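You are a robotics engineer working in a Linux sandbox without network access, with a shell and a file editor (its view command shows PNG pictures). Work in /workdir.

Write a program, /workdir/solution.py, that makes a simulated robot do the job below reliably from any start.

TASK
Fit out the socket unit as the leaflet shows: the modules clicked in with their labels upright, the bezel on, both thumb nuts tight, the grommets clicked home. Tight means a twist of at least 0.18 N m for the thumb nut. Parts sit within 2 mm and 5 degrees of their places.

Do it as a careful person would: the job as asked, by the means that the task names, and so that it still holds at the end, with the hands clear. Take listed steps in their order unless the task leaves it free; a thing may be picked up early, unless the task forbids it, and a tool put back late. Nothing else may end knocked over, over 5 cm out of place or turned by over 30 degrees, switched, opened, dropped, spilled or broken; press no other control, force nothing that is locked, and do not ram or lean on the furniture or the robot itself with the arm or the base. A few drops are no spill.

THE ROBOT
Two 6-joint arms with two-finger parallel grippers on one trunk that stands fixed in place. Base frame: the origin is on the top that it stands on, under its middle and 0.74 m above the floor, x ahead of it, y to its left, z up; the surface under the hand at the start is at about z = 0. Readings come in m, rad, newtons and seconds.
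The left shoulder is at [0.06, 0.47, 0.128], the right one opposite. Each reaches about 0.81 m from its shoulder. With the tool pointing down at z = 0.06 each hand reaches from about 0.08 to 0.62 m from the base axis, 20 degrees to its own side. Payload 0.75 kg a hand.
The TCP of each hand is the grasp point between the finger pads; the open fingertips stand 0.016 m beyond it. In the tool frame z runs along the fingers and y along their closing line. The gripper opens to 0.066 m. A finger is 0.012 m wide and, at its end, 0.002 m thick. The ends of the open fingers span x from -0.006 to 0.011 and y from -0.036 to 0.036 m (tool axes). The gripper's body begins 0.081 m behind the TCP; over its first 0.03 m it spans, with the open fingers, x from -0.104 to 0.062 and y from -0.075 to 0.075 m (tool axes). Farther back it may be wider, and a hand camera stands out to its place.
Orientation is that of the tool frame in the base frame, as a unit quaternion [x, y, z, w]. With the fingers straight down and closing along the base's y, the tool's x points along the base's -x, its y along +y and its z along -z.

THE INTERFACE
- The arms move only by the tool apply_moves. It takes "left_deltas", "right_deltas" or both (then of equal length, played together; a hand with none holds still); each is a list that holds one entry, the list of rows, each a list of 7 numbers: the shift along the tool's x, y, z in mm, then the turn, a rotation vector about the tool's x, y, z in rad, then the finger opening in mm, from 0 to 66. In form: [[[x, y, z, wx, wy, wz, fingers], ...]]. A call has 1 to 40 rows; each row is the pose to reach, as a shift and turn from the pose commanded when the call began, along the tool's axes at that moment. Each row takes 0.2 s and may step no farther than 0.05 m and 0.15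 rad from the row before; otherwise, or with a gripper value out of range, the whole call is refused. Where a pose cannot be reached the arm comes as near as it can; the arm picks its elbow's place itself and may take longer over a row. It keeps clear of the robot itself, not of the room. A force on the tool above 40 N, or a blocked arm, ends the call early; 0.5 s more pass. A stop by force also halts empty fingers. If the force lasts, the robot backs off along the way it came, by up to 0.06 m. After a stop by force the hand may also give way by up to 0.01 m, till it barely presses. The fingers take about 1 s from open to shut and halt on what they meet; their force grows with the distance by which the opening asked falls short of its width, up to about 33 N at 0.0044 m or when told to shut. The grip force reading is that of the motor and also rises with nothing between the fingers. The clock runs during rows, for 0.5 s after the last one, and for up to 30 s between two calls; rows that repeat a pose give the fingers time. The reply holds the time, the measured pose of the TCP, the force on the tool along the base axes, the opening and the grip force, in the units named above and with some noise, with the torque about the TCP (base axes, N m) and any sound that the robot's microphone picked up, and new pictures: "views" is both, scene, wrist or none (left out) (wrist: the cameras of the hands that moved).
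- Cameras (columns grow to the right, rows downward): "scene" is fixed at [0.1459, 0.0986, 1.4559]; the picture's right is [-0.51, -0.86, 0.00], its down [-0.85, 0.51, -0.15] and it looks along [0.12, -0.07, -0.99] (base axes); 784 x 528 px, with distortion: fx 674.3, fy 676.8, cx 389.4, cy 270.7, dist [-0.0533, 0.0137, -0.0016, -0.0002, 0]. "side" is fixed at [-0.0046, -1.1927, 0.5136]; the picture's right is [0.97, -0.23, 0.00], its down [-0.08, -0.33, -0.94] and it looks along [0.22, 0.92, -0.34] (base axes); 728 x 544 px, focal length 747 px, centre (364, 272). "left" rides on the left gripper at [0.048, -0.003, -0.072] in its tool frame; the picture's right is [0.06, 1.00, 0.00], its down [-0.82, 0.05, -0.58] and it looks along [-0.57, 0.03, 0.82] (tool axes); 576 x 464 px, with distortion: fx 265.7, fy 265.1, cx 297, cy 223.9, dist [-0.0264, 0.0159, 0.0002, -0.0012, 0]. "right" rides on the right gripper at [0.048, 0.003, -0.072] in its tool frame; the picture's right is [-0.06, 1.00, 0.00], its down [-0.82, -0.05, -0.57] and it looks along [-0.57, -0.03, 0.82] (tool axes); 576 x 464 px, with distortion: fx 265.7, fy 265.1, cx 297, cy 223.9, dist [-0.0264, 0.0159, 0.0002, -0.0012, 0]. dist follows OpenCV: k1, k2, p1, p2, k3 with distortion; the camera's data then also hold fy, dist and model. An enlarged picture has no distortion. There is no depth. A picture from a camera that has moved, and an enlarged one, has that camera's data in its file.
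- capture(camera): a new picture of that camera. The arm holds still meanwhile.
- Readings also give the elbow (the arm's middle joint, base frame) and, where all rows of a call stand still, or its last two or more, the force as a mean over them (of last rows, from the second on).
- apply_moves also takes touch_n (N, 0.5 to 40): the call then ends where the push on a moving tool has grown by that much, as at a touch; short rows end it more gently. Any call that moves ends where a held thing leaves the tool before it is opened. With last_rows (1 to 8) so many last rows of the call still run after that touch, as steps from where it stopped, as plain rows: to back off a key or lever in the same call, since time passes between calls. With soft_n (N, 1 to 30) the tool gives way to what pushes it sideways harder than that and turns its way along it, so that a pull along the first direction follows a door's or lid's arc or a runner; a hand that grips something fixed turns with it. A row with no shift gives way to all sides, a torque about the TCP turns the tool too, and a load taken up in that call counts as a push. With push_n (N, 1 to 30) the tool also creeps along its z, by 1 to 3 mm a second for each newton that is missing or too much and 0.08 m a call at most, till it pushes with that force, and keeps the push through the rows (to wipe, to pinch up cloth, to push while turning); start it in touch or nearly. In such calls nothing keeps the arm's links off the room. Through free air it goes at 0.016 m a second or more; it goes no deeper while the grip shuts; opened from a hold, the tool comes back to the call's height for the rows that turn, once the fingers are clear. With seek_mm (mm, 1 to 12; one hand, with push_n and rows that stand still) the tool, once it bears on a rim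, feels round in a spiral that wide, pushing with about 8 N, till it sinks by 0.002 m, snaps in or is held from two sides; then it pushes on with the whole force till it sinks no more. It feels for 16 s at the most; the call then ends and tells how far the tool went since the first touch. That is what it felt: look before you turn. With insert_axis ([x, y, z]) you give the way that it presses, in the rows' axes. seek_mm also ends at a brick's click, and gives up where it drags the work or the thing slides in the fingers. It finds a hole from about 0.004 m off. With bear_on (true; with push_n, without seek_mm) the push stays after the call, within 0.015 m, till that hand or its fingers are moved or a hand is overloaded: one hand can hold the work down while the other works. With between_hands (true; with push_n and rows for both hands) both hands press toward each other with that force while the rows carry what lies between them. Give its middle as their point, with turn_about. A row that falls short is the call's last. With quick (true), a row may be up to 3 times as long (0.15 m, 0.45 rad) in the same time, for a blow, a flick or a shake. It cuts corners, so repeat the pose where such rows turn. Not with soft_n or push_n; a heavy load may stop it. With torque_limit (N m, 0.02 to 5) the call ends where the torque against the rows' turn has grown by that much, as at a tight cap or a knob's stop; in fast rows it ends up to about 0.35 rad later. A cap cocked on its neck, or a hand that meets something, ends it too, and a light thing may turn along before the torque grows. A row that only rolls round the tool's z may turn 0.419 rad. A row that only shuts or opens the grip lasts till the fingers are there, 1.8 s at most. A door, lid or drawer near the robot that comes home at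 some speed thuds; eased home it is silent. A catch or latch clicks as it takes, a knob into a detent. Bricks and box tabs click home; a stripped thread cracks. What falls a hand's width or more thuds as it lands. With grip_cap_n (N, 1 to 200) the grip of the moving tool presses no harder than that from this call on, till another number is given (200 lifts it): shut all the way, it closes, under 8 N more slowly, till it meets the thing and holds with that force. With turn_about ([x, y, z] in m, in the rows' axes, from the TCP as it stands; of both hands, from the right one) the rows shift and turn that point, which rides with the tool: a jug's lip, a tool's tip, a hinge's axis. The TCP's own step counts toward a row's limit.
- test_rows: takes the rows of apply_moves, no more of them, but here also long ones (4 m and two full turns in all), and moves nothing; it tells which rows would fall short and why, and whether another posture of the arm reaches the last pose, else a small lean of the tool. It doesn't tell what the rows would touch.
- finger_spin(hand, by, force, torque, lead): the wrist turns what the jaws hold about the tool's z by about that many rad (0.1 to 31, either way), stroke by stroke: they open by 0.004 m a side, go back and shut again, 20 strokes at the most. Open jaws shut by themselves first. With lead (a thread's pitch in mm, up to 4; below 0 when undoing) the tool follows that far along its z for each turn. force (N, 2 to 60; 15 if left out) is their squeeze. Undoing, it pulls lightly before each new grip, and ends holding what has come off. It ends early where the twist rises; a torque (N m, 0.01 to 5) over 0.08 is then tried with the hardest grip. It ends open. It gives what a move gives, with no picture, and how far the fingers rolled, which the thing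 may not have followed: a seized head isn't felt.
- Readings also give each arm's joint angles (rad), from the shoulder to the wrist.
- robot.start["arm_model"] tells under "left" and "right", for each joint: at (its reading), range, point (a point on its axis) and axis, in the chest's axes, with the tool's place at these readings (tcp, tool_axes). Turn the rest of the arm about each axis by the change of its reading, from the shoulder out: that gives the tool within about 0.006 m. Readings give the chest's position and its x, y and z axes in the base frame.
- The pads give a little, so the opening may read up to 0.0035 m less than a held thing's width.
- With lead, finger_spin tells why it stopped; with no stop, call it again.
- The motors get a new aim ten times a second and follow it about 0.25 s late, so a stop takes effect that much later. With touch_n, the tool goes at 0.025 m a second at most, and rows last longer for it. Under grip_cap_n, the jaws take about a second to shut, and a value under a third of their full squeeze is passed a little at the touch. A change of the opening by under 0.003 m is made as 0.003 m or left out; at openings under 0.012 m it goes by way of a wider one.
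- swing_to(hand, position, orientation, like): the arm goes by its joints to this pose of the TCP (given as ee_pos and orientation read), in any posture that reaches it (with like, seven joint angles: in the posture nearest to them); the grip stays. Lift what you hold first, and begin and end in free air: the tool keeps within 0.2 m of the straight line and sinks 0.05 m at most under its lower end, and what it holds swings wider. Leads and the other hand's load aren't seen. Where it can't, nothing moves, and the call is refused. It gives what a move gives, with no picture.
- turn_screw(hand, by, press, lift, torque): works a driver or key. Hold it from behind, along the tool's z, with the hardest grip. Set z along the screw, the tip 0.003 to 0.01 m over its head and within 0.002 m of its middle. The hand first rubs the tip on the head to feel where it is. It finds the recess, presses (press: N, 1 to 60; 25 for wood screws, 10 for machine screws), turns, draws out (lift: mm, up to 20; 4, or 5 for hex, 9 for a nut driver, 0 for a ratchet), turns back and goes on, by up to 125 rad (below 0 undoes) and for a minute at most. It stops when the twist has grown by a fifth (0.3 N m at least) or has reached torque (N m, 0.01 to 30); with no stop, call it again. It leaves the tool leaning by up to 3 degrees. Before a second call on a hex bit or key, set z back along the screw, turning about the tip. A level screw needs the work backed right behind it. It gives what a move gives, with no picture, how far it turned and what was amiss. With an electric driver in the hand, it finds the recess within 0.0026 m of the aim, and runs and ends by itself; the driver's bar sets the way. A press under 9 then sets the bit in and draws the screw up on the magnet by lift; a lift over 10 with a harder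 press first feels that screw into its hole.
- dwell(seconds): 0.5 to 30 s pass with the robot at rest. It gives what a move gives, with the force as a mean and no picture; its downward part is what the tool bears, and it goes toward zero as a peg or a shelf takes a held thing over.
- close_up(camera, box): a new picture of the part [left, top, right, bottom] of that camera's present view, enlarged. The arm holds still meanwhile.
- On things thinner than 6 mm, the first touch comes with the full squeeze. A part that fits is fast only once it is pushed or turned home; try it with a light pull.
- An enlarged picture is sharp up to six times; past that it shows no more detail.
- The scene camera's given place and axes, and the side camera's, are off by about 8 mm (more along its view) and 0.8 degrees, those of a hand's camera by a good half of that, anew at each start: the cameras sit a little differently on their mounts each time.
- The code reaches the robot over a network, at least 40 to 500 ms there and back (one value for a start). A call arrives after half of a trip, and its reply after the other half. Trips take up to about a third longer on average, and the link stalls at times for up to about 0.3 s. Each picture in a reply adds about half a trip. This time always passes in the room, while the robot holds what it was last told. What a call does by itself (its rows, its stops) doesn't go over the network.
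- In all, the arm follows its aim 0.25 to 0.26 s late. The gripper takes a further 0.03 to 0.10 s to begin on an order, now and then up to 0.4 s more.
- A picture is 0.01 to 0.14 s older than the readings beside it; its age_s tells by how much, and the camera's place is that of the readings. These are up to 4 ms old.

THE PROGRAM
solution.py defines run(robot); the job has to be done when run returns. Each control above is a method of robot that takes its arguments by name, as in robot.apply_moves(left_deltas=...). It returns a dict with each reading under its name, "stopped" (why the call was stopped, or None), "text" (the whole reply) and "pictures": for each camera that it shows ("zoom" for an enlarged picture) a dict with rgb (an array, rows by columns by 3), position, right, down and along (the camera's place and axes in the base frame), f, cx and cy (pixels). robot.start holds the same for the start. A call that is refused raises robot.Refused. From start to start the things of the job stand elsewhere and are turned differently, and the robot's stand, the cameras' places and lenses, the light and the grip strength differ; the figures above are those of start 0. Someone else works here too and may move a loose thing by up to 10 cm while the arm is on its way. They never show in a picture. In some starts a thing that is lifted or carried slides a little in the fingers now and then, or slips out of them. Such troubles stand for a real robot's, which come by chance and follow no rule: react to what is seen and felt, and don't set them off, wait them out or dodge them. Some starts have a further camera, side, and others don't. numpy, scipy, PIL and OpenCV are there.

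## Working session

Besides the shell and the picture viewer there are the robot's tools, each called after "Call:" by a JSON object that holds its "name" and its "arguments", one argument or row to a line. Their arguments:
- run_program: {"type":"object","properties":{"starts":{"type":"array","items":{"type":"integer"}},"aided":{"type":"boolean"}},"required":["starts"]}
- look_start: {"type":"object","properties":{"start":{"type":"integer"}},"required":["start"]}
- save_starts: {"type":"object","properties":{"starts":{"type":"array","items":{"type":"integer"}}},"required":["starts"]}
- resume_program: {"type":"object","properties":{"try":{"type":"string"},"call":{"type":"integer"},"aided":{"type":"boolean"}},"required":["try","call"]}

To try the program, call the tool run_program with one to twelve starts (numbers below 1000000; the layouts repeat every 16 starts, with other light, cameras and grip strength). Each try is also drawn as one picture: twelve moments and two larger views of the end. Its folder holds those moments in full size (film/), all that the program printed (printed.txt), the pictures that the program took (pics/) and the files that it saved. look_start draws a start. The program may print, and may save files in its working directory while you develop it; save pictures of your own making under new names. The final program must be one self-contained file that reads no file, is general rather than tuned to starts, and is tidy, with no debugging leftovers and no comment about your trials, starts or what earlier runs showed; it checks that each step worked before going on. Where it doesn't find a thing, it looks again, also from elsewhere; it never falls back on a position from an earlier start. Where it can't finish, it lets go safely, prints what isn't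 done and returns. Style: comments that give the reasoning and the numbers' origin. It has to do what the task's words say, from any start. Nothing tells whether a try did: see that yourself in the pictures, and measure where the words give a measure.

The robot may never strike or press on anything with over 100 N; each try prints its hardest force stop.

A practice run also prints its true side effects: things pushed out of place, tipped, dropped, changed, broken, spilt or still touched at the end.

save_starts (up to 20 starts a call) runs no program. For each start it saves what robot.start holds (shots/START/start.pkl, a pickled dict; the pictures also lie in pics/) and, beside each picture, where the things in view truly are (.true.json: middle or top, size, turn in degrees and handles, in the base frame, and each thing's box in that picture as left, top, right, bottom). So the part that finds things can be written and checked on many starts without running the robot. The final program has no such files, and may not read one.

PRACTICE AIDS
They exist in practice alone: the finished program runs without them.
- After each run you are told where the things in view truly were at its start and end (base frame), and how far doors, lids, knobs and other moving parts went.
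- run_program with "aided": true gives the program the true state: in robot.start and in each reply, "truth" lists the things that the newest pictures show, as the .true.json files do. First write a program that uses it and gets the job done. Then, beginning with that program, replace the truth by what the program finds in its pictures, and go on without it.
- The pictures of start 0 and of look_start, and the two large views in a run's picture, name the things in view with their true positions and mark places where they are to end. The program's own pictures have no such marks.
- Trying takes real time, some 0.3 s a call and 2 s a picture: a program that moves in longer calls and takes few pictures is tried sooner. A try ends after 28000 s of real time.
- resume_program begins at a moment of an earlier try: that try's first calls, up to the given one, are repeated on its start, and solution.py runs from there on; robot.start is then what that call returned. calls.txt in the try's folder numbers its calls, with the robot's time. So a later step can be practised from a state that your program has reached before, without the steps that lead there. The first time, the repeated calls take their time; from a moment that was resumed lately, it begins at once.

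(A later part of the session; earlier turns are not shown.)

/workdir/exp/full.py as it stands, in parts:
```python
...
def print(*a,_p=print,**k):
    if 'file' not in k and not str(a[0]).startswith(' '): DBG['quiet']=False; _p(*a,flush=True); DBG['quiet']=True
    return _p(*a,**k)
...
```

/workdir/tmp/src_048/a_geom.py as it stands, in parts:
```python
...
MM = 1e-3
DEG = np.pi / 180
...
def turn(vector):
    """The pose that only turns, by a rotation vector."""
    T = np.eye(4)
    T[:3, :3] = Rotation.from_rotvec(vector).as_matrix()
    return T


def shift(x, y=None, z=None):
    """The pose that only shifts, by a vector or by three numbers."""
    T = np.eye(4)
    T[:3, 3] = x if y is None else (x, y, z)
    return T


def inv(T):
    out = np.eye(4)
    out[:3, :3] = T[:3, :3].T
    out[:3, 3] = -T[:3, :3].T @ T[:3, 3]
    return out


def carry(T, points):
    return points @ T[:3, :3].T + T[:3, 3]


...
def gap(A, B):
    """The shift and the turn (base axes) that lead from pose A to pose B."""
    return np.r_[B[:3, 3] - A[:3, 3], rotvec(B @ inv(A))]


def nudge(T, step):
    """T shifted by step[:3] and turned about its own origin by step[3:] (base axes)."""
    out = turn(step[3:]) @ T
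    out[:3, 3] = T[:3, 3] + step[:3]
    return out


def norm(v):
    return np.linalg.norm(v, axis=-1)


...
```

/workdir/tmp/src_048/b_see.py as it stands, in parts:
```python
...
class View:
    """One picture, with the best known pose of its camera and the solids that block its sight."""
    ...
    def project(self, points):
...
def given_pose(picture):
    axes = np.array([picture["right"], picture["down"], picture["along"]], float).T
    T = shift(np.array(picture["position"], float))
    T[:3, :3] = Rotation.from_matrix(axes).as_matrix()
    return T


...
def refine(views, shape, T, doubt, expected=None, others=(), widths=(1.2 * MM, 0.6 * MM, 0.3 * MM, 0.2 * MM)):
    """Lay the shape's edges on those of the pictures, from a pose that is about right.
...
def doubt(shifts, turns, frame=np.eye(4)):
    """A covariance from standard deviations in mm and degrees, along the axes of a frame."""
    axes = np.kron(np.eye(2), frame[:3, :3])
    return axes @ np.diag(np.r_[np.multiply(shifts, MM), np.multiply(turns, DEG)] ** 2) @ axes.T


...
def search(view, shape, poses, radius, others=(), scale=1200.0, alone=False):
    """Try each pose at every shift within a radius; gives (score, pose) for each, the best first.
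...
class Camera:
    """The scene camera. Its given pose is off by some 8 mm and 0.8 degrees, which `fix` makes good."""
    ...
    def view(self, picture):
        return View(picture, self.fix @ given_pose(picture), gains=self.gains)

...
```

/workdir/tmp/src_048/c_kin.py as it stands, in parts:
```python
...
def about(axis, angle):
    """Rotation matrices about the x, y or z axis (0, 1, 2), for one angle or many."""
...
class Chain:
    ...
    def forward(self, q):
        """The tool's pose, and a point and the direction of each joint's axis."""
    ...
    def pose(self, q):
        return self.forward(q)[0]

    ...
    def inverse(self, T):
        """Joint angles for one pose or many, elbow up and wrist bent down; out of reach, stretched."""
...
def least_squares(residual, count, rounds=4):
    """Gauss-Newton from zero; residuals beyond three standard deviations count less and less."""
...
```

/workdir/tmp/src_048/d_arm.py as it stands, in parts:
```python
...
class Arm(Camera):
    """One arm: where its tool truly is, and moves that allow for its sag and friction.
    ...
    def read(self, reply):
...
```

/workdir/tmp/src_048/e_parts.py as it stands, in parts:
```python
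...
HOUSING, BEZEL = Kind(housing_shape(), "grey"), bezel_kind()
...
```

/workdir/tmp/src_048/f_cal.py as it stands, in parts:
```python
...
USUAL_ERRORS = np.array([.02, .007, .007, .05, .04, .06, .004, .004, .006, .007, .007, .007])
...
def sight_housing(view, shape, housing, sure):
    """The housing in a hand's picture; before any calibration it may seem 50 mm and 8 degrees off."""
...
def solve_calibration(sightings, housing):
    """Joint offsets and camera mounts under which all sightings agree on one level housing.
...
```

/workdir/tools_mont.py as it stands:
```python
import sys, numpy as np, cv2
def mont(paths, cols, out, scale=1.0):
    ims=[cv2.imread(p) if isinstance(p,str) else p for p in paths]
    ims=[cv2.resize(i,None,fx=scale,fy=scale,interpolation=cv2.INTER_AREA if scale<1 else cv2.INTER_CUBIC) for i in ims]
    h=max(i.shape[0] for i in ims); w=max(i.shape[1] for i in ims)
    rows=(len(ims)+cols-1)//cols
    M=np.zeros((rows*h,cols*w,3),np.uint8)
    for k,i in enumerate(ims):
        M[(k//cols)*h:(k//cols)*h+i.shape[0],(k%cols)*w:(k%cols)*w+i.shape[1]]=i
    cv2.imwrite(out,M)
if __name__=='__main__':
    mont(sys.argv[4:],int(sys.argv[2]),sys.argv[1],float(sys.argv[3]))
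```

View /workdir/tmp/m.png

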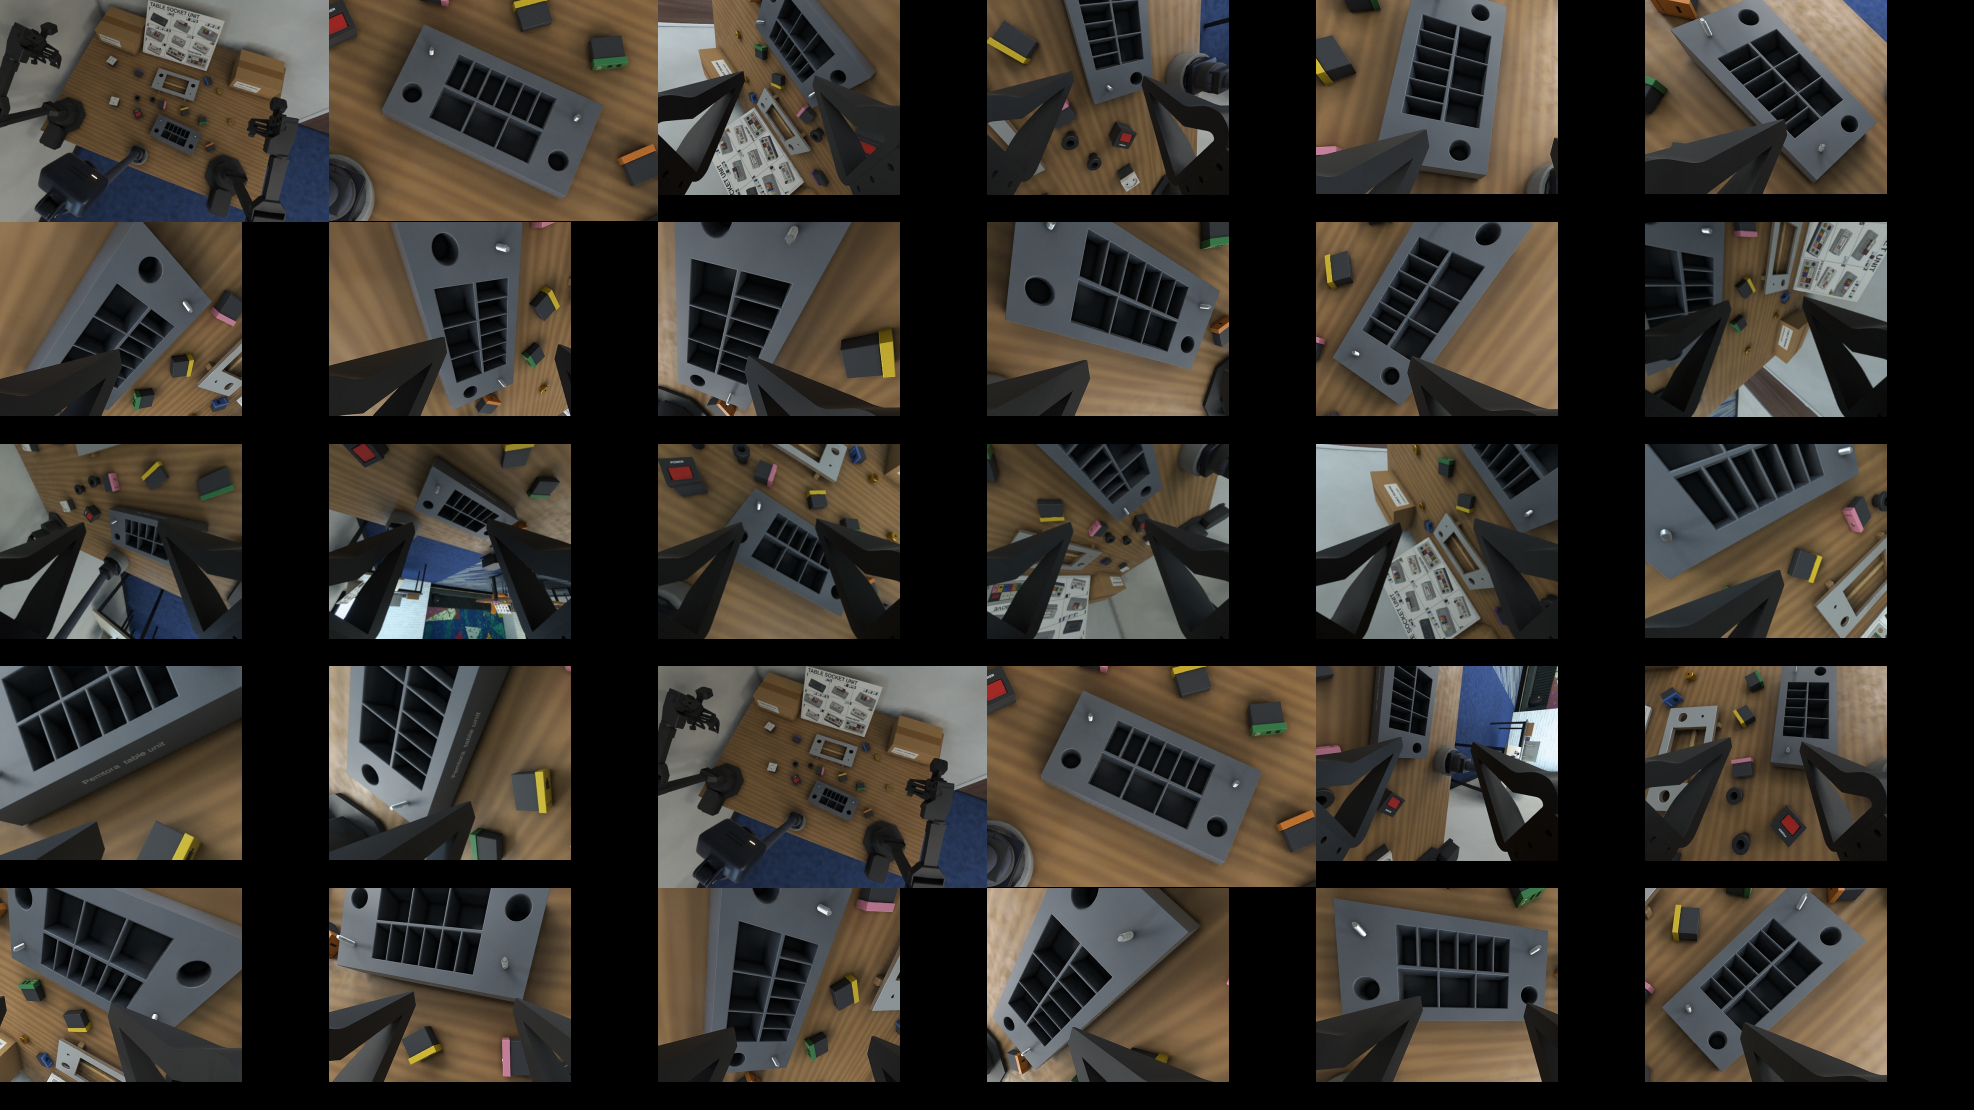

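```bash
cd /workdir && cat > tmp/k1.py <<'E'
import sys,glob,json,os,pickle,cv2,numpy as np
exec(''.join(open(f).read() for f in sorted(glob.glob('/workdir/src/[a-y]_*.py'))))
np.set_printoptions(precision=2, suppress=True, linewidth=200)
RUN='runs/049_start117'
def load(n):
    f=glob.glob(RUN+'/pics/%03d_*.json'%n); f=[x for x in f if 'true' not in x][0]
    d=json.load(open(f)); d['rgb']=cv2.imread(f[:-5]+'.png')[...,::-1].copy(); return d
H=shift(.171,-.148,.045)@turn(Z*85*DEG)
out=[]
for n in (12,18,62,67,72,79,84,90,165,171,175,179,184,254,259):
    v=View(load(n))
    fit=sight_housing(v,HOUSING.shape,H,False)
    found=search(v,HOUSING.shape,[H@turn(Z*a*DEG) for a in np.arange(-30,31,2)],0.12,scale=500)
    best=max((refine([v],HOUSING.shape,shift(d*v.pose[:3,2])@T,doubt([15]*3,[8]*3),widths=np.array([6,4,4,3,3,2,1.2,.6,.3,.2])*MM) for _,T in found[:6] for d in(-.02,0,.02)),key=lambda f:f.support)
    print(n,'%.2f'%fit.support,gap(H,fit.pose)*np.r_[[1000]*3,[57.3]*3],'%.2f'%best.support,gap(H,best.pose)*np.r_[[1000]*3,[57.3]*3],flush=True)
    im=v.rgb[...,::-1].copy()
    for T,c in((H,(0,255,255)),(best.pose,(0,0,255))):
        for u in v.project(carry(T,HOUSING.shape.points)): cv2.circle(im,tuple(np.round(u).astype(int).tolist()),1,c,-1)
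    cv2.imwrite('tmp/k_%03d.png'%n,im)
E
timeout 500 python tmp/k1.py; python tools_mont.py tmp/m.png 5 0.65 tmp/k_*.png
```

```text
12 0.67 [-2.27 -6.48 -1.02 -2.07  3.66  1.89] 0.67 [-2.27 -6.49 -1.02 -2.07  3.67  1.89]
18 0.64 [-2.29 -9.13  6.41 -3.33  3.03  2.86] 0.64 [-2.27 -9.12  6.44 -3.36  3.04  2.87]
62 0.49 [-28.18 -10.82 -13.37   3.09   7.11  -5.84] 0.50 [-28.07 -10.82 -13.36   3.25   7.51  -5.9 ]
67 0.36 [-27.3   41.03   5.9    4.77   3.77  -4.62] 0.40 [-9.93 37.97 35.75 -2.25  6.53 -0.07]
72 0.64 [-27.59  14.61  17.79   3.9    6.34  -2.66] 0.64 [-27.57  14.62  17.82   3.9    6.35  -2.66]
79 0.63 [-25.56 -14.25 -17.72   2.35   7.54  -7.1 ] 0.63 [-25.56 -14.26 -17.72   2.37   7.58  -7.11]
84 0.45 [-1.88 29.2   6.26  2.17 -5.89 -7.14] 0.46 [-1.52 30.71  4.79  4.5  -6.51 -7.1 ]
90 0.72 [-17.98   4.41  -4.1    3.8    5.56  -3.46] 0.72 [-17.98   4.42  -4.05   3.8    5.61  -3.45]
165 0.40 [-29.8   46.74  -6.51   4.4   -3.72  -7.44] 0.68 [-4.53 21.97 26.93  5.7   6.36 -6.84]
171 0.67 [-27.55   9.22   0.96   3.58   5.85  -4.12] 0.67 [-27.55   9.21   0.96   3.59   5.86  -4.13]
175 0.47 [-37.   -27.33 -31.39  -2.16  -5.47  -5.6 ] 0.67 [-29.03 -28.76 -30.44  -0.12   7.48  -5.65]
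179 0.60 [-28.14 -18.09 -20.51  -0.57   9.49  -5.39] 0.60 [-28.18 -18.11 -20.41  -0.61   9.49  -5.4 ]
184 0.44 [-25.44  30.36  -9.83   4.51   1.25  -5.2 ] 0.69 [-13.97  25.95  22.18   4.55   6.11  -4.76]
254 0.67 [-21.32 -28.33 -25.01   0.41   7.26  -6.27] 0.67 [-21.31 -28.33 -25.02   0.41   7.27  -6.28]
259 0.42 [-26.65  26.93  10.    -2.18   5.99  -1.65] 0.67 [-22.44  25.17  20.38   4.45   6.2   -3.82]
```

View /workdir/tmp/m.png

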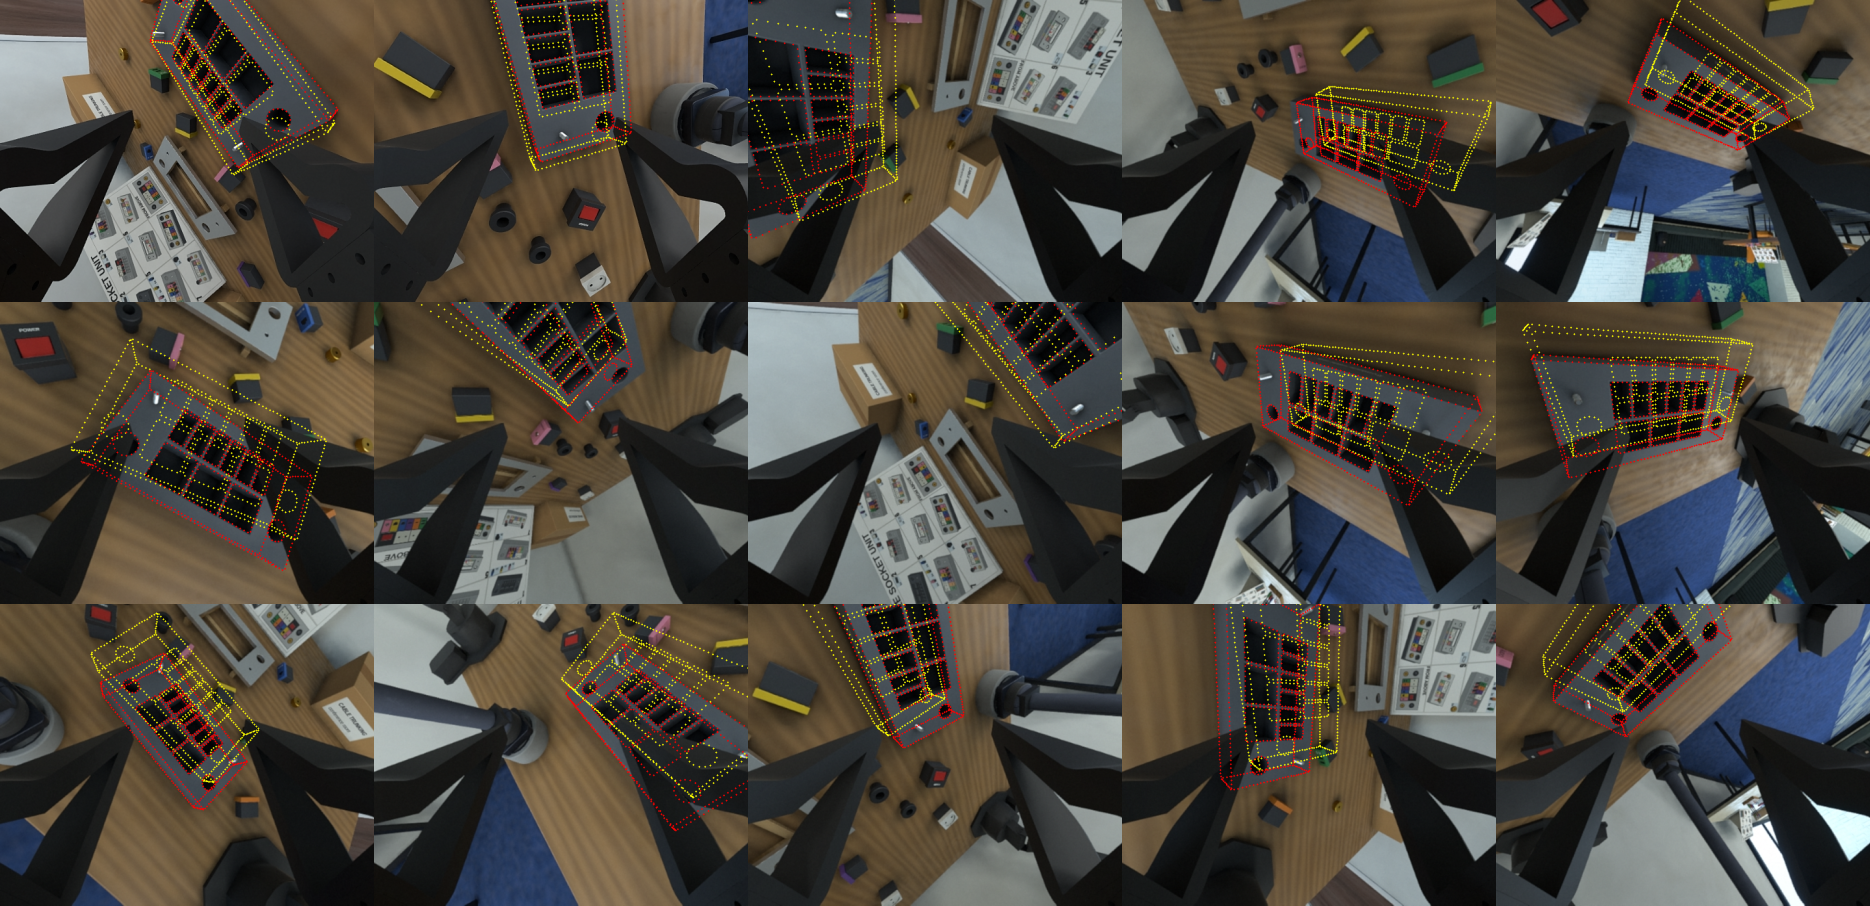

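Call:
{"name": "save_starts", "arguments": {
  "starts": [117,126]
}}

```text
shots/117: start.pkl, pics/000_scene.true.json, pics/000_right.true.json, pics/000_left.true.json, pics/000_side.true.json
shots/126: start.pkl, pics/000_scene.true.json, pics/000_right.true.json, pics/000_left.true.json, pics/000_side.true.json
```

```bash
cd /workdir && ls runs | tail -60 | tr '\n' ' '; df -h /workdir | tail -1; for r in runs/04[78]_*; do grep -h -A1 calibration $r/out.txt | head -2 | tr '\n' ' ' | cut -c1-170; echo; done
```

```text
041_start23 042_start79 042_start80 042_start81 042_start82 042_start83 042_start84 042_start85 042_start86 042_start87 042_start88 042_start89 042_start91 043_start79 044_start80 045_start80 046_start79 046_start80 046_start82 046_start84 046_start85 046_start86 046_start88 046_start91 047_start100 047_start101 047_start102 047_start103 047_start92 047_start93 047_start94 047_start95 047_start96 047_start97 047_start98 047_start99 048_start104 048_start105 048_start106 048_start107 048_start108 048_start109 048_start110 048_start111 048_start112 048_start113 048_start114 048_start124 049_start115 049_start116 049_start117 049_start118 049_start119 049_start120 049_start121 049_start122 049_start123 049_start125 049_start126 049_start127 /dev/vda        252G   18G   64G  22% /
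   calibration [1.47 0.47 1.05 0.52 0.27 1.16 1.03 0.55 0.65] [1.38 0.45 0.45 0.85 0.89 1.55 1.6  1.15 0.46]     1 survey housing 0.75 [ -5.33  -0.32 -10.66  -0.29  -0.66

   calibration [2.05 1.79 2.53 3.46 1.97 2.89 1.74 2.93 1.9 ] [1.74 2.09 2.18 2.18 2.62 4.2  2.2  1.79]     1 survey housing 0.74 [ 5.39 23.23 -1.17  0.58 -0.35 -0.23] 

   calibration [0.81 1.08 0.71 1.27 1.14 2.15 1.62 1.41 1.26] [1.15 0.78 0.7  0.56 0.72 0.7  1.52 0.73 1.94]     1 survey housing 0.74 [ 2.99  3.6  -5.82 -0.64 -0.92 -0.5

   calibration [0.7  0.81 0.93 0.44 0.51 1.15 0.7  1.54 0.78] [1.07 0.73 1.24 0.39 2.11 0.65 0.75 2.44 1.78]     1 survey housing 0.78 [-14.36   3.32  -6.11  -0.42   0.05

   calibration [0.42 0.61 0.88 1.75 2.08 1.25 1.65 0.81 1.18] [0.89 0.55 0.74 1.59 1.13 0.63 1.1  3.3  1.02]     1 survey housing 0.77 [16.63 -6.18 -4.19 -0.17 -0.74  0.2

   calibration [1.37 0.89 1.66 1.23 2.31 2.76 1.07 1.36 1.65] [1.53 1.49 0.87 0.79 1.84 0.95 2.1  0.97 2.22]     1 survey housing 0.76 [ 0.56  9.85 -2.53  1.35 -0.87 -0.0

   calibration [0.69 1.49 1.66 2.41 1.99 2.15 1.71 0.84 1.9 ] [1.28 1.26 1.16 0.96 1.5  1.89 1.52 1.51 1.86]     1 survey housing 0.74 [15.69  1.75  5.92 -0.85 -1.17 -0.1

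   calibration [1.3  1.29 0.98 1.27 0.82 0.87 1.6  1.31 1.9 ] [1.08 1.08 1.21 1.19 1.44 1.84 1.27 2.01 4.04]     1 survey housing 0.75 [-10.74   1.9    8.44   0.41  -0.35

   calibration [0.96 1.7  0.84 2.93 0.71 2.27 0.53 2.22 2.54] [0.82 1.16 1.54 1.05 1.41 0.97 1.96 0.97 1.13]     1 survey housing 0.78 [-2.49 -1.85 -9.1   0.49  0.24  1.2

   calibration [1.78 1.65 0.99 2.14 2.15 1.12 2.29 1.49 1.15] [0.63 0.72 1.85 0.99 1.57 1.45 1.7  2.73 0.89]     1 survey housing 0.76 [ 12.63   3.9  -11.45  -0.1   -1.44

   calibration [2.34 1.91 0.96 1.07 2.5  1.46 1.21 2.15 0.86] [2.47 2.03 1.2  2.76 1.51 1.15 2.73 1.36 1.54]     1 survey housing 0.75 [-12.33  -3.48  -3.41  -0.4   -0.16

   calibration [1.51 0.81 1.57 0.68 1.76 1.84 1.15 1.74 2.14] [1.78 0.8  1.21 1.38 1.33 1.52 2.94 1.29 0.5 ]     1 survey housing 0.73 [-18.63   5.87 -13.1    0.4   -1.33

   calibration [1.22 0.91 0.98 1.86 1.39 0.71 1.14 1.28 1.14] [2.14 0.49 0.86 2.27 1.57 1.52 1.26 1.68 1.79]     1 survey housing 0.75 [ 0.38 -1.61 -0.16 -0.11 -0.41 -0.2

   calibration [2.43 1.33 0.54 0.58 1.98 3.19 2.96 2.73] [1.05 0.82 0.78 0.6  1.76 1.12 1.81 2.21 2.01]     1 survey housing 0.76 [-26.32 -15.24  -7.9   -0.2    0.57   0.

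   calibration [2.86 0.88 0.78 1.07 2.52 1.88 2.85 1.53 1.36] [1.42 1.13 0.56 0.97 0.78 2.41 1.07 0.59 1.07]     1 survey housing 0.76 [-26.11 -14.06   0.93  -0.76   0.15

   calibration [2.28 1.39 1.04 0.89 4.22 1.54 0.94 0.8  1.28] [0.23 1.13 0.65 1.87 0.96 0.6  0.63 0.59 0.65]     1 survey housing 0.79 [  1.5    4.97 -13.49   0.63  -0.37

   calibration [1.05 2.13 2.91 2.55 1.78 1.05 1.48 0.89 1.5 ] [0.87 0.63 0.99 0.5  0.89 0.4  1.66 1.2  1.95]     1 survey housing 0.74 [ 13.8  -13.02  -4.05  -0.74  -0.2 

   calibration [0.62 1.49 2.24 1.52 2.78 1.44 1.24 1.65 1.35] [1.4  1.47 1.07 1.54 1.33 1.4  1.92 0.74 2.68]     1 survey housing 0.77 [-10.3  -11.29 -11.81   0.09   0.16

   calibration [0.69 1.32 1.27 1.38 2.02 1.9  0.87 0.59 1.56] [1.3  1.26 1.19 0.91 1.19 1.52 1.64 1.46 2.51]     1 survey housing 0.81 [-8.38 -2.38  6.59 -0.14  0.06  0.3

   calibration [1.56 1.19 1.64 0.72 1.26 1.65 1.6  2.16 0.81] [1.2  0.89 1.77 0.97 2.65 1.67 2.33 2.5  1.95]     1 survey housing 0.76 [-12.93  -2.59  17.53  -0.37   0.01

   calibration [0.39 0.75 1.35 0.64 3.1  2.54 0.7  1.86 0.57] [0.49 1.3  1.24 0.37 0.85 0.81 1.77 0.96 1.5 ]     1 survey housing 0.78 [ 0.65 20.22  4.2   0.43  0.06  0.9

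   calibration [1.28 1.2  2.66 2.53 2.3  2.94 2.36 1.42 2.13] [1.14 0.67 1.12 1.77 2.11 1.1  1.98 2.27 2.51]     1 survey housing 0.72 [ -3.31  15.95 -12.38   0.41  -0.94

   calibration [1.77 1.35 0.73 1.   2.39 1.53 1.42 1.92 1.31] [1.98 2.01 1.25 2.82 1.57 1.35 2.98 1.01 1.46]     1 survey housing 0.75 [-6.04  1.62  1.36 -0.46 -0.23 -0.0

   calibration [1.12 1.68 1.44 2.87 1.85 1.14 2.73 2.19 1.34] [0.94 0.81 1.04 0.89 0.78 0.62 0.97 1.01 1.33]     1 survey housing 0.77 [-3.57  3.51  9.38  0.09  0.02  1.6
```

```bash
cd /workdir && cat > tmp/k2.py <<'E'
import sys,glob,json,os,pickle,cv2,numpy as np
exec(''.join(open(f).read() for f in sorted(glob.glob('/workdir/src/[a-y]_*.py'))))
np.set_printoptions(precision=2, suppress=True, linewidth=200)
O=[];G=[];seen=set()
for f in sorted(glob.glob('runs/0[34]*/state_s.pkl')):
    s=f.split('/')[1].split('start')[1]
    if s in seen: continue
    seen.add(s)
    d=pickle.load(open(f,'rb'))
    for a in d['arms']:
        O.append(np.r_[a['offsets'],gap(a['given_mount'],a['mount'])]); G.append(a['gains']*np.ones(3))
O=np.array(O);G=np.array(G);print(len(O));print('std',O.std(0)*1000);print('mean',O.mean(0)*1000);print('max',np.abs(O).max(0)*1000)
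print('gains',G.min(0),G.max(0),np.log(G[:,0]/G[:,1]).std(),np.log(G[:,2]/G[:,1]).std(),np.abs(np.log(G[:,2]/G[:,1])).max())
class R: start=pickle.load(open('shots/117/start.pkl','rb'))
arms=[Arm(R,'left'),Arm(R,'right')]
print([a.gains for a in arms],Camera(R,'scene').gains)
RUN='runs/049_start117'
def load(n):
    f=glob.glob(RUN+'/pics/%03d_*.json'%n); f=[x for x in f if 'true' not in x][0]
    d=json.load(open(f)); d['rgb']=cv2.imread(f[:-5]+'.png')[...,::-1].copy(); return d
housing=shift(.171,-.148,.045)@turn(Z*85*DEG)
sightings={a:[] for a in arms}
for arm,ns in zip(arms,((12,18,24,29,35,38,42,47,51),(62,67,72,79,84,90,97,103,107))):
    for n in ns:
        pic=load(n); arm.q=arm.chain.inverse(given_pose(pic)@inv(arm.given_mount)); view=arm.view(pic)
        sure=len(sightings[arm])>1
        fit=sight_housing(view,HOUSING.shape,housing,sure); g=gap(housing,fit.pose); fit.pose=inv(view.pose)@fit.pose
        if fit.support>.45: sightings[arm].append((view,fit))
        if sightings[arm]: housing,m=solve_calibration(sightings,housing)
        print(n,sure,'%.2f'%fit.support,g*np.r_[[1000]*3,[57.3]*3],arm.offsets*1000,m.get(arm))
E
timeout 500 python tmp/k2.py
```

```text
Traceback (most recent call last):
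  File "/workdir/tmp/k2.py", line 11, in <module>
    O.append(np.r_[a['offsets'],gap(a['given_mount'],a['mount'])]); G.append(a['gains']*np.ones(3))
                                    ~^^^^^^^^^^^^^^^
KeyError: 'given_mount'
```

View /workdir/runs/049_start117/pics/000_right.png

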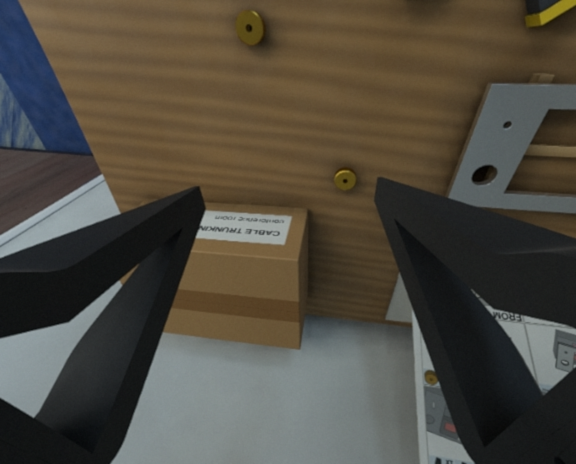

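```bash
cd /workdir && sed -i "s/    for a in d\['arms'\]:/    for a in [a for a in d['arms'] if 'given_mount' in a]:/" tmp/k2.py && timeout 500 python tmp/k2.py
```

```text
128
std [20.99  6.27  6.19 51.63 28.19 50.58  3.64  2.72  5.58  5.18  4.6   0.67]
mean [  3.81   2.12  -1.86 -12.3    0.39 -12.31   0.53  -0.32   0.07   0.09  -0.18  -0.11]
max [ 51.53  18.76  21.14 126.45  56.64 129.42  10.94   6.75  16.04  16.54  12.74   1.69]
gains [0.68 0.67 0.65] [1.33 1.3  1.33] 0.032369549528820644 0.03823077798726819 0.11542850840128427
[array([0.96, 0.95, 0.89]), array([0.98, 0.94, 0.89])] [1.1  1.1  1.08]
12 False 0.69 [-2.25 -6.55 -1.09 -2.06  3.63  1.92] [-2.73 -0.66 -0.26 29.3  22.52 49.6 ] [0.04]
18 False 0.66 [-5.83  0.78  2.78 -2.6   1.36 -0.18] [-9.18  3.61  0.91 54.3  33.04  7.2 ] [0.46 1.22]
24 True 0.59 [-2.05  1.78 -3.54  0.11  0.21 -0.26] [-1.5   3.35 -3.44 55.1  33.94 11.06] [0.9  1.07 0.7 ]
29 True 0.52 [-3.84  2.42 -0.26  0.39  0.63 -0.28] [ 1.46 10.79 -8.8  48.18 29.87 21.59] [1.2  1.6  0.7  1.32]
35 True 0.65 [-0.22  0.49 -1.79 -0.54 -1.05 -0.15] [ 0.92  9.77 -6.91 49.95 31.63 21.02] [1.28 2.14 0.9  1.3  2.48]
38 True 0.65 [-0.37  0.45 -0.11 -0.37  0.08 -0.1 ] [ 1.64 10.07 -6.66 51.19 32.24 23.46] [1.47 2.14 1.18 1.4  2.27 0.53]
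42 True 0.47 [ 0.12 -0.15 -0.8  -0.21  0.19  0.01] [ 1.89  9.54 -6.16 50.88 32.45 22.71] [1.35 2.36 1.17 1.49 2.21 0.53 0.69]
47 True 0.55 [ 0.15  0.84 -0.34 -0.2  -0.19  0.17] [ 2.85  9.93 -6.71 50.83 32.   23.43] [1.39 2.27 1.2  1.45 2.29 0.56 0.88 0.98]
51 True 0.65 [ 0.29  0.14  0.42 -0.32 -0.18  0.1 ] [ 3.03 10.15 -6.73 50.57 31.79 24.04] [1.38 2.28 1.18 1.44 2.35 0.58 1.01 0.85 0.82]
62 False 0.74 [-35.24 -15.4  -12.19   2.15   8.76  -7.78] [  20.26    6.14    0.3  -158.26  -28.14  -70.82] [0.3]
67 False 0.61 [ 14.89 -13.91  -7.58  -0.74  -1.96  -2.14] [  50.44    1.07  -10.9  -141.55    0.22  -45.41] [1.45 0.22]
72 True 0.65 [-5.38 -3.37 -4.1   0.48 -0.02  0.32] [  54.67   -0.5    -0.39 -148.72    0.33  -30.45] [1.73 2.94 1.12]
79 True 0.70 [-1.4   8.31  2.83  2.12  0.42  0.97] [  53.95    3.13    1.66 -127.91    3.41  -24.3 ] [2.51 2.99 4.43 3.48]
84 True 0.64 [ 0.79 -4.19  1.07  0.54  1.48  0.01] [  52.04    9.66   -6.37 -127.34    5.98  -32.95] [2.34 2.22 5.9  2.94 3.04]
90 True 0.72 [ 1.27 -3.6  -0.06  1.49 -0.13  0.32] [  53.31   13.49   -8.2  -126.02    7.47  -31.66] [2.46 2.37 5.47 3.16 3.46 2.26]
97 True 0.70 [ 1.1  -0.54  3.46  1.35  2.95  0.28] [  53.31   13.54   -6.76 -126.49    7.62  -32.96] [2.37 2.45 5.32 2.65 2.71 2.88 3.16]
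103 True 0.54 [-6.23 -5.04 -6.44 -1.64  2.    1.24] [  54.58    7.71    0.9  -125.      1.89  -33.83] [2.46 2.4  3.97 2.63 3.24 2.3  3.72 7.64]
107 True 0.41 [ 1.01  0.81 -0.44  0.44 -0.63  0.14] [  54.58    7.71    0.9  -125.      1.89  -33.83] [2.46 2.4  3.96 2.63 3.24 2.3  3.72 7.64]
```

```bash
cd /workdir && cat > tmp/k3.py <<'E'
# collect calibration sightings (q, seen pose in the camera frame, information) for many runs
import sys,glob,json,os,pickle,cv2,numpy as np
exec(''.join(open(f).read() for f in sorted(glob.glob('/workdir/src/[a-y]_*.py'))))
np.set_printoptions(precision=2, suppress=True, linewidth=200)
def files(RUN): return [f for f in sorted(glob.glob(RUN+'/pics/*.json'),key=lambda f:int(os.path.basename(f).split('_')[0])) if '/000_' not in f and 'true' not in f]
def load(f):
    d=json.load(open(f)); d['rgb']=cv2.imread(f[:-5]+'.png')[...,::-1].copy(); return d
D={}
def collect(RUN,arms,housing,fs,wide):
    S={a.name:[] for a in arms}
    for f in fs:
        pic=load(f)
        if pic['position'][2]>1: continue
        if '_left' in f: arm=arms[0]
        if '_right' in f: arm=arms[1]
        arm.q=arm.chain.inverse(given_pose(pic)@inv(arm.given_mount)); view=arm.view(pic)
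        fit=sight_housing(view,HOUSING.shape,housing,True)
        if fit.support<.55 and wide: fit=max(fit,sight_housing(view,HOUSING.shape,housing,False),key=lambda f:f.support)
        if fit.support>.45: S[arm.name].append(dict(q=arm.q,seen=inv(view.pose)@fit.pose,info=fit.information,support=fit.support,file=f))
    D[RUN]=dict(S=S,housing=housing,start={k:v for k,v in arms[0].robot.start.items()},offsets=[a.offsets for a in arms],mounts=[a.mount for a in arms])
    print(RUN,[np.array([s['support'] for s in v]) for v in S.values()],flush=True)
class R: start=pickle.load(open('shots/117/start.pkl','rb'))
arms=[Arm(R,'left'),Arm(R,'right')]
arms[0].offsets=np.array([3.03,10.15,-6.73,50.57,31.79,24.04])/1000
arms[1].offsets=np.array([53.31,13.49,-8.2,-126.02,7.47,-31.66])/1000
collect('runs/049_start117',arms,shift(.171,-.148,.045)@turn(Z*85*DEG),files('runs/049_start117'),True)
for RUN in sorted(glob.glob('runs/04[278]_*')):
    if not os.path.exists(RUN+'/state_s.pkl'): continue
    d=pickle.load(open(RUN+'/state_s.pkl','rb'))
    class R: start=d['start']
    arms=[Arm(R,'left'),Arm(R,'right')]
    for a,v in zip(arms,d['arms']): a.offsets,a.mount=v['offsets'],v['mount']
    fs=[f for f in files(RUN) if json.load(open(f))['position'][2]<1][:18]
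    collect(RUN,arms,d['things'][0]['pose'],fs,False)
pickle.dump(D,open('tmp/calD.pkl','wb'))
E
timeout 560 python tmp/k3.py | cut -c1-200 | head -8
```

```text
runs/049_start117 [array([0.69, 0.66, 0.59, 0.52, 0.65, 0.65, 0.47, 0.55, 0.63, 0.69, 0.68, 0.56, 0.6 , 0.6 , 0.51, 0.63, 0.65, 0.5 , 0.7 , 0.68, 0.66, 0.59, 0.51, 0.59, 0.63, 0.62]), array([0.74, 0.6
runs/042_start79 [array([0.72, 0.7 , 0.64, 0.63, 0.57, 0.56, 0.54, 0.55, 0.69]), array([0.67, 0.64, 0.64, 0.63, 0.65, 0.66, 0.59, 0.66, 0.49])]
runs/042_start80 [array([0.73, 0.71, 0.56, 0.61, 0.52, 0.6 , 0.68, 0.62, 0.59]), array([0.63, 0.66, 0.62, 0.66, 0.71, 0.66, 0.64, 0.62, 0.6 ])]
runs/042_start81 [array([0.67, 0.68, 0.64, 0.61, 0.56, 0.65, 0.61, 0.52, 0.54]), array([0.76, 0.78, 0.58, 0.6 , 0.69, 0.59, 0.56, 0.52, 0.5 ])]
runs/042_start82 [array([0.62, 0.64, 0.61, 0.63, 0.6 , 0.58, 0.53, 0.58, 0.62]), array([0.67, 0.67, 0.67, 0.64, 0.62, 0.65, 0.59, 0.67, 0.7 ])]
runs/042_start83 [array([0.69, 0.75, 0.54, 0.58, 0.5 , 0.51, 0.61, 0.55, 0.49]), array([0.67, 0.72, 0.67, 0.52, 0.59, 0.7 , 0.6 , 0.53, 0.67])]
runs/042_start84 [array([0.74, 0.73, 0.64, 0.56, 0.62, 0.64, 0.57, 0.59, 0.64]), array([0.71, 0.72, 0.71, 0.62, 0.67, 0.61, 0.69, 0.65, 0.77])]
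runs/042_start85 [array([0.72, 0.73, 0.54, 0.57, 0.61, 0.59, 0.51, 0.59, 0.63]), array([0.69, 0.72, 0.73, 0.68, 0.67, 0.67, 0.69, 0.57, 0.66])]
```

```bash
cd /workdir && cat > tmp/k4.py <<'E'
import sys,glob,json,os,pickle,cv2,numpy as np
exec(''.join(open(f).read() for f in sorted(glob.glob('/workdir/src/[a-y]_*.py'))))
np.set_printoptions(precision=1, suppress=True, linewidth=220)
D=pickle.load(open('tmp/calD.pkl','rb'))
floor=doubt([0.3]*3,[0.12]*3)
W6=np.array([[0,0,0],[.35,.35,.3],[0,.6,.4],[0,0,1],[0,0,1],[0,0,0]])
def levers(arm,q):
    out=[]
    for qq in q:
        T,points,axes=arm.chain.forward(qq)
        l=np.cross(W6@[points[2],points[4],T[:3,3]]-points,axes)[:,2]
        l[5]=np.cross(T[:3,0]*.05,axes[5])[2]
        out.append(l)
    return np.array(out)
def solve(run,name,extra,verbose=False):
    d=D[run]
    class R: start=d['start']
    arm=Arm(R,name); S=d['S'][name]; H=d['housing']
    q=np.array([s['q'] for s in S]); seen=np.array([s['seen'] for s in S]); L=levers(arm,q)
    Wt=np.array([np.linalg.cholesky(np.linalg.inv(np.linalg.inv(s['info'])+floor)).T for s in S])
    prior={'none':np.zeros(0),'flex':np.array([1e-6,.05,.05,.1,.1,.1]),'gain':np.full(6,.02),'back':np.array([1e-6,.01,.01,.02,.02,.02]),
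           'sin':np.full(12,.02),'geom':np.r_[np.full(12,.003),np.full(12,.01)],'f':np.array([.02,2e-2,2e-2])}[extra]
    def raw(x):
        pose=nudge(H,np.r_[x[:2],0,0,0,x[2]]); e=x[3:15]; k=x[15:]
        qq=q+e[:6]
        if extra=='flex': qq=qq+k*L
        if extra=='gain': qq=qq+k*(q-q.mean(0))
        if extra=='back': qq=qq+k*np.tanh(L/.01)
        if extra=='sin': qq=qq+k[:6]*(np.sin(q)-np.sin(q).mean(0))+k[6:]*(np.cos(q)-np.cos(q).mean(0))
        T=arm.chain.pose(qq)
        if extra=='geom':
            _,pts,ax=arm.chain.forward(qq); T=T.copy()
            for i in range(len(q)):
                w=about(2,qq[i,0]); fore=w@about(1,qq[i,1]+qq[i,2]-np.pi/2); rol=fore@about(0,qq[i,3]); bent=rol@about(1,qq[i,4])
                for j,(Rm,p) in enumerate(((bent,pts[i,4]),(rol,pts[i,4]),(fore,pts[i,2]),(np.eye(3),pts[i,0]))):
                    T[i]=shift(Rm@k[3*j:3*j+3]+p)@turn(Rm@k[12+3*j:15+3*j])@shift(-p)@T[i]
        found=T@nudge(arm.given_mount,e[6:])@seen
        return np.c_[found[:,:3,3]-pose[:3,3],Rotation.from_matrix(found[:,:3,:3]@pose[:3,:3].T).as_rotvec()]
    def res(x): return np.r_[x[:3]/(.003,.003,.01),x[3:15]/USUAL_ERRORS,x[15:]/prior,np.einsum('nij,nj->ni',Wt,raw(x)).ravel()]
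    x=least_squares(res,15+len(prior),6); r=raw(x); m=norm(np.einsum('nij,nj->ni',Wt,r))/6**.5
    if verbose:
        for s,a,b in zip(S,r,m): print(os.path.basename(s['file'])[:8],'%.2f'%s['support'],s['q']*57.3,a*np.r_[[1000]*3,[57.3]*3],'%.1f'%b)
    return x,m
if __name__=='__main__':
  for name in('left','right'):
    for extra in('none','flex','gain','back','sin','geom'):
        x,m=solve('runs/049_start117',name,extra,verbose=(extra=='none' and name=='right')); print(name,extra,'median %.2f'%np.median(m),x[3:9]*1000,x[15:]*1000)
E
timeout 560 python tmp/k4.py
```

```text
left none median 1.27 [-11.2  10.5  -7.2  51.6  31.2  25.9] []
left flex median 1.24 [-11.    7.   -5.7  51.3  32.1  25.8] [  0.    2.2   4.9  10.9 -17.2 -28.2]
left gain median 1.13 [-10.9   5.3  -1.3  51.7  31.5  25.3] [ 0.9 -0.7 -1.5 -2.9  1.4  0.5]
left back median 1.24 [-11.1   2.7  -1.9  51.7  31.3  25.8] [ 0.   5.7 -3.8  1.3  0.2 -0.4]
left sin median 1.08 [-11.    4.3   0.1  51.8  31.2  25.1] [ 9.   2.7 -6.8 -4.5  3.9  1.  -1.8  9.1  0.3  3.6  0.3 -0.6]
left geom median 0.85 [-9.2 -6.  -1.6 46.6 26.7 25. ] [-1.3  0.   0.2  0.5  0.  -0.3  0.5  0.5  0.8  0.8 -0.8  2.4  0.7  1.6 -0.5  1.7  1.6  0.9  1.7 -3.3 -1.8 17.7  0.8 -2.3]
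062_righ 0.74 [  91.8   -1.9  110.9  -44.    74.1 -171.7] [ 0.1  0.1  1.4 -0.5  2.  -0.4] 2.7
067_righ 0.61 [  30.3  -19.1  117.2   37.4   61.2 -151.3] [-0.8  0.3 -0.6  0.2  1.5  0. ] 2.2
072_righ 0.64 [  53.6   35.1   43.8   22.3  117.4 -147.7] [ 0.4 -0.9 -1.   0.2  1.6  0.3] 3.4
079_righ 0.70 [ 97.    4.3 113.1 -44.3  70.4 -90. ] [ 0.2 -0.1  0.4  0.3  0.8  0. ] 1.1
084_righ 0.64 [ 45.5 -17.7 123.8  34.3  56.6 -12.8] [-0.  -0.1  0.5  0.1  1.1 -0. ] 1.7
090_righ 0.72 [ 80.2  33.   57.9 -30.  122.4  36. ] [0.  0.5 1.5 0.8 0.8 0.4] 1.2
097_zoom 0.70 [ 42.5 -32.  135.6  35.8  40.3  51.9] [ 0.3 -0.5  0.3  0.5  2.6 -0.1] 2.8
103_zoom 0.55 [ 34.8  42.5  39.5  42.5 119.1  78.5] [-3.7 -2.6 -5.2 -1.2  2.1  1.1] 7.5
165_righ 0.70 [  40.8  -23.4  133.7   41.7   49.5 -158.3] [-0.3 -0.2 -0.5  0.2  1.3 -0.1] 2.9
171_righ 0.71 [  70.7   31.2   58.7   -5.6  120.5 -114.6] [ 1.  -0.   0.2  0.5  0.9  0.1] 2.4
175_righ 0.67 [ 117.5  -15.7  121.6  -45.    82.8 -102.8] [ 0.1  0.4 -0.2  0.5  0.2  0.1] 1.1
179_righ 0.67 [106.1 -45.9 150.  -49.7  37.8 -78.1] [-0.9  0.3  1.8 -0.1  0.1 -0.4] 2.3
184_righ 0.69 [ 43.8  16.8  77.4  36.6 104.8 -25. ] [-0.  -0.3  0.6  0.1  1.3  0.1] 2.3
189_zoom 0.58 [ 76.6  41.7  47.7 -17.6 118.   22.5] [ 1.1  0.5 -0.3  0.1  0.2  0.2] 1.8
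192_zoom 0.61 [55.2 32.2 63.4 19.3 96.4 68.5] [ 0.9 -0.   0.1  0.4  1.2  0. ] 2.9
197_zoom 0.72 [ 94.9 -19.4 115.6 -23.5  56.4  71.5] [ 0.1  0.8  0.1  0.2  0.6 -0.1] 1.8
201_zoom 0.67 [ 28.9 -52.8 147.8  43.   41.5 101.4] [-0.5 -1.1 -1.4  0.1  1.4 -0.3] 3.7
254_righ 0.69 [ 111.4  -22.7  132.8  -42.4   71.9 -148.2] [ 0.   0.3 -0.3  0.2 -0.  -0.1] 0.8
259_righ 0.69 [ 47.6  13.5  73.6  27.1 116.5 -84.3] [-0.2 -0.3  0.4  0.5  1.6  0.1] 3.1
263_zoom 0.63 [ 69.5 -44.1 133.   -1.9  47.6 -77.8] [ 0.1 -0.2 -0.5  0.3  0.9 -0.1] 1.8
267_zoom 0.65 [ 85.8 -37.5 143.6 -26.6  36.9 -44.8] [-0.1 -0.2  0.7  0.1  0.7 -0.1] 1.5
271_zoom 0.52 [ 75.   32.8  59.5 -10.1 107.7 -35.2] [ 1.3  0.2 -0.1  0.2  0.7  0.3] 2.3
276_zoom 0.61 [ 27.  -13.  123.2  52.   69.8  47.3] [ 0.6 -0.2  1.5 -0.2  1.5  0. ] 3.3
280_zoom 0.64 [ 27.3  18.   84.2  48.6 105.2  80.5] [-0.1  0.5  0.8  0.3  1.9  0.1] 4.3
284_zoom 0.68 [ 35.7 -31.1 132.3  44.6  67.3 112.2] [-0.2 -0.1  0.7  0.1  1.  -0.1] 1.8
288_zoom 0.58 [ 80.4  15.8  76.    2.7 111.7 140.8] [-0.   1.1 -0.2  0.1  0.4  0.2] 1.8
right none median 2.27 [  34.7   11.8    3.2 -124.6    6.3  -46.8] []
right flex median 2.22 [  35.4    8.8    7.5 -124.6    6.5  -47.5] [  0.    3.8  -9.   16.5   0.7 -11.1]
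right gain median 2.22 [  35.1    8.2    6.3 -124.8    6.5  -47.3] [ 0.4  0.8 -1.8 -3.4 -1.6 -0.1]
right back median 2.16 [  35.3    3.5    1.1 -124.7    6.7  -47.4] [ 0.   7.8  2.3  1.  -0.3  0.3]
right sin median 2.21 [  35.1    8.5    6.3 -124.7    6.3  -47.2] [ 2.2  0.  -1.2 -3.2 -0.5  0.4  0.5  7.6  3.   2.7  2.1 -1.5]
right geom median 1.07 [  30.6    1.4    0.2 -121.7    6.8  -40.8] [ -0.2  -0.2  -0.4   0.   -0.2  -0.3   0.    0.7  -0.7  -0.1   3.3   0.1  -1.1   0.4   4.1  -3.    0.4   3.7  -3.    0.4  -5.  -13.9 -13.2   6.3]
```

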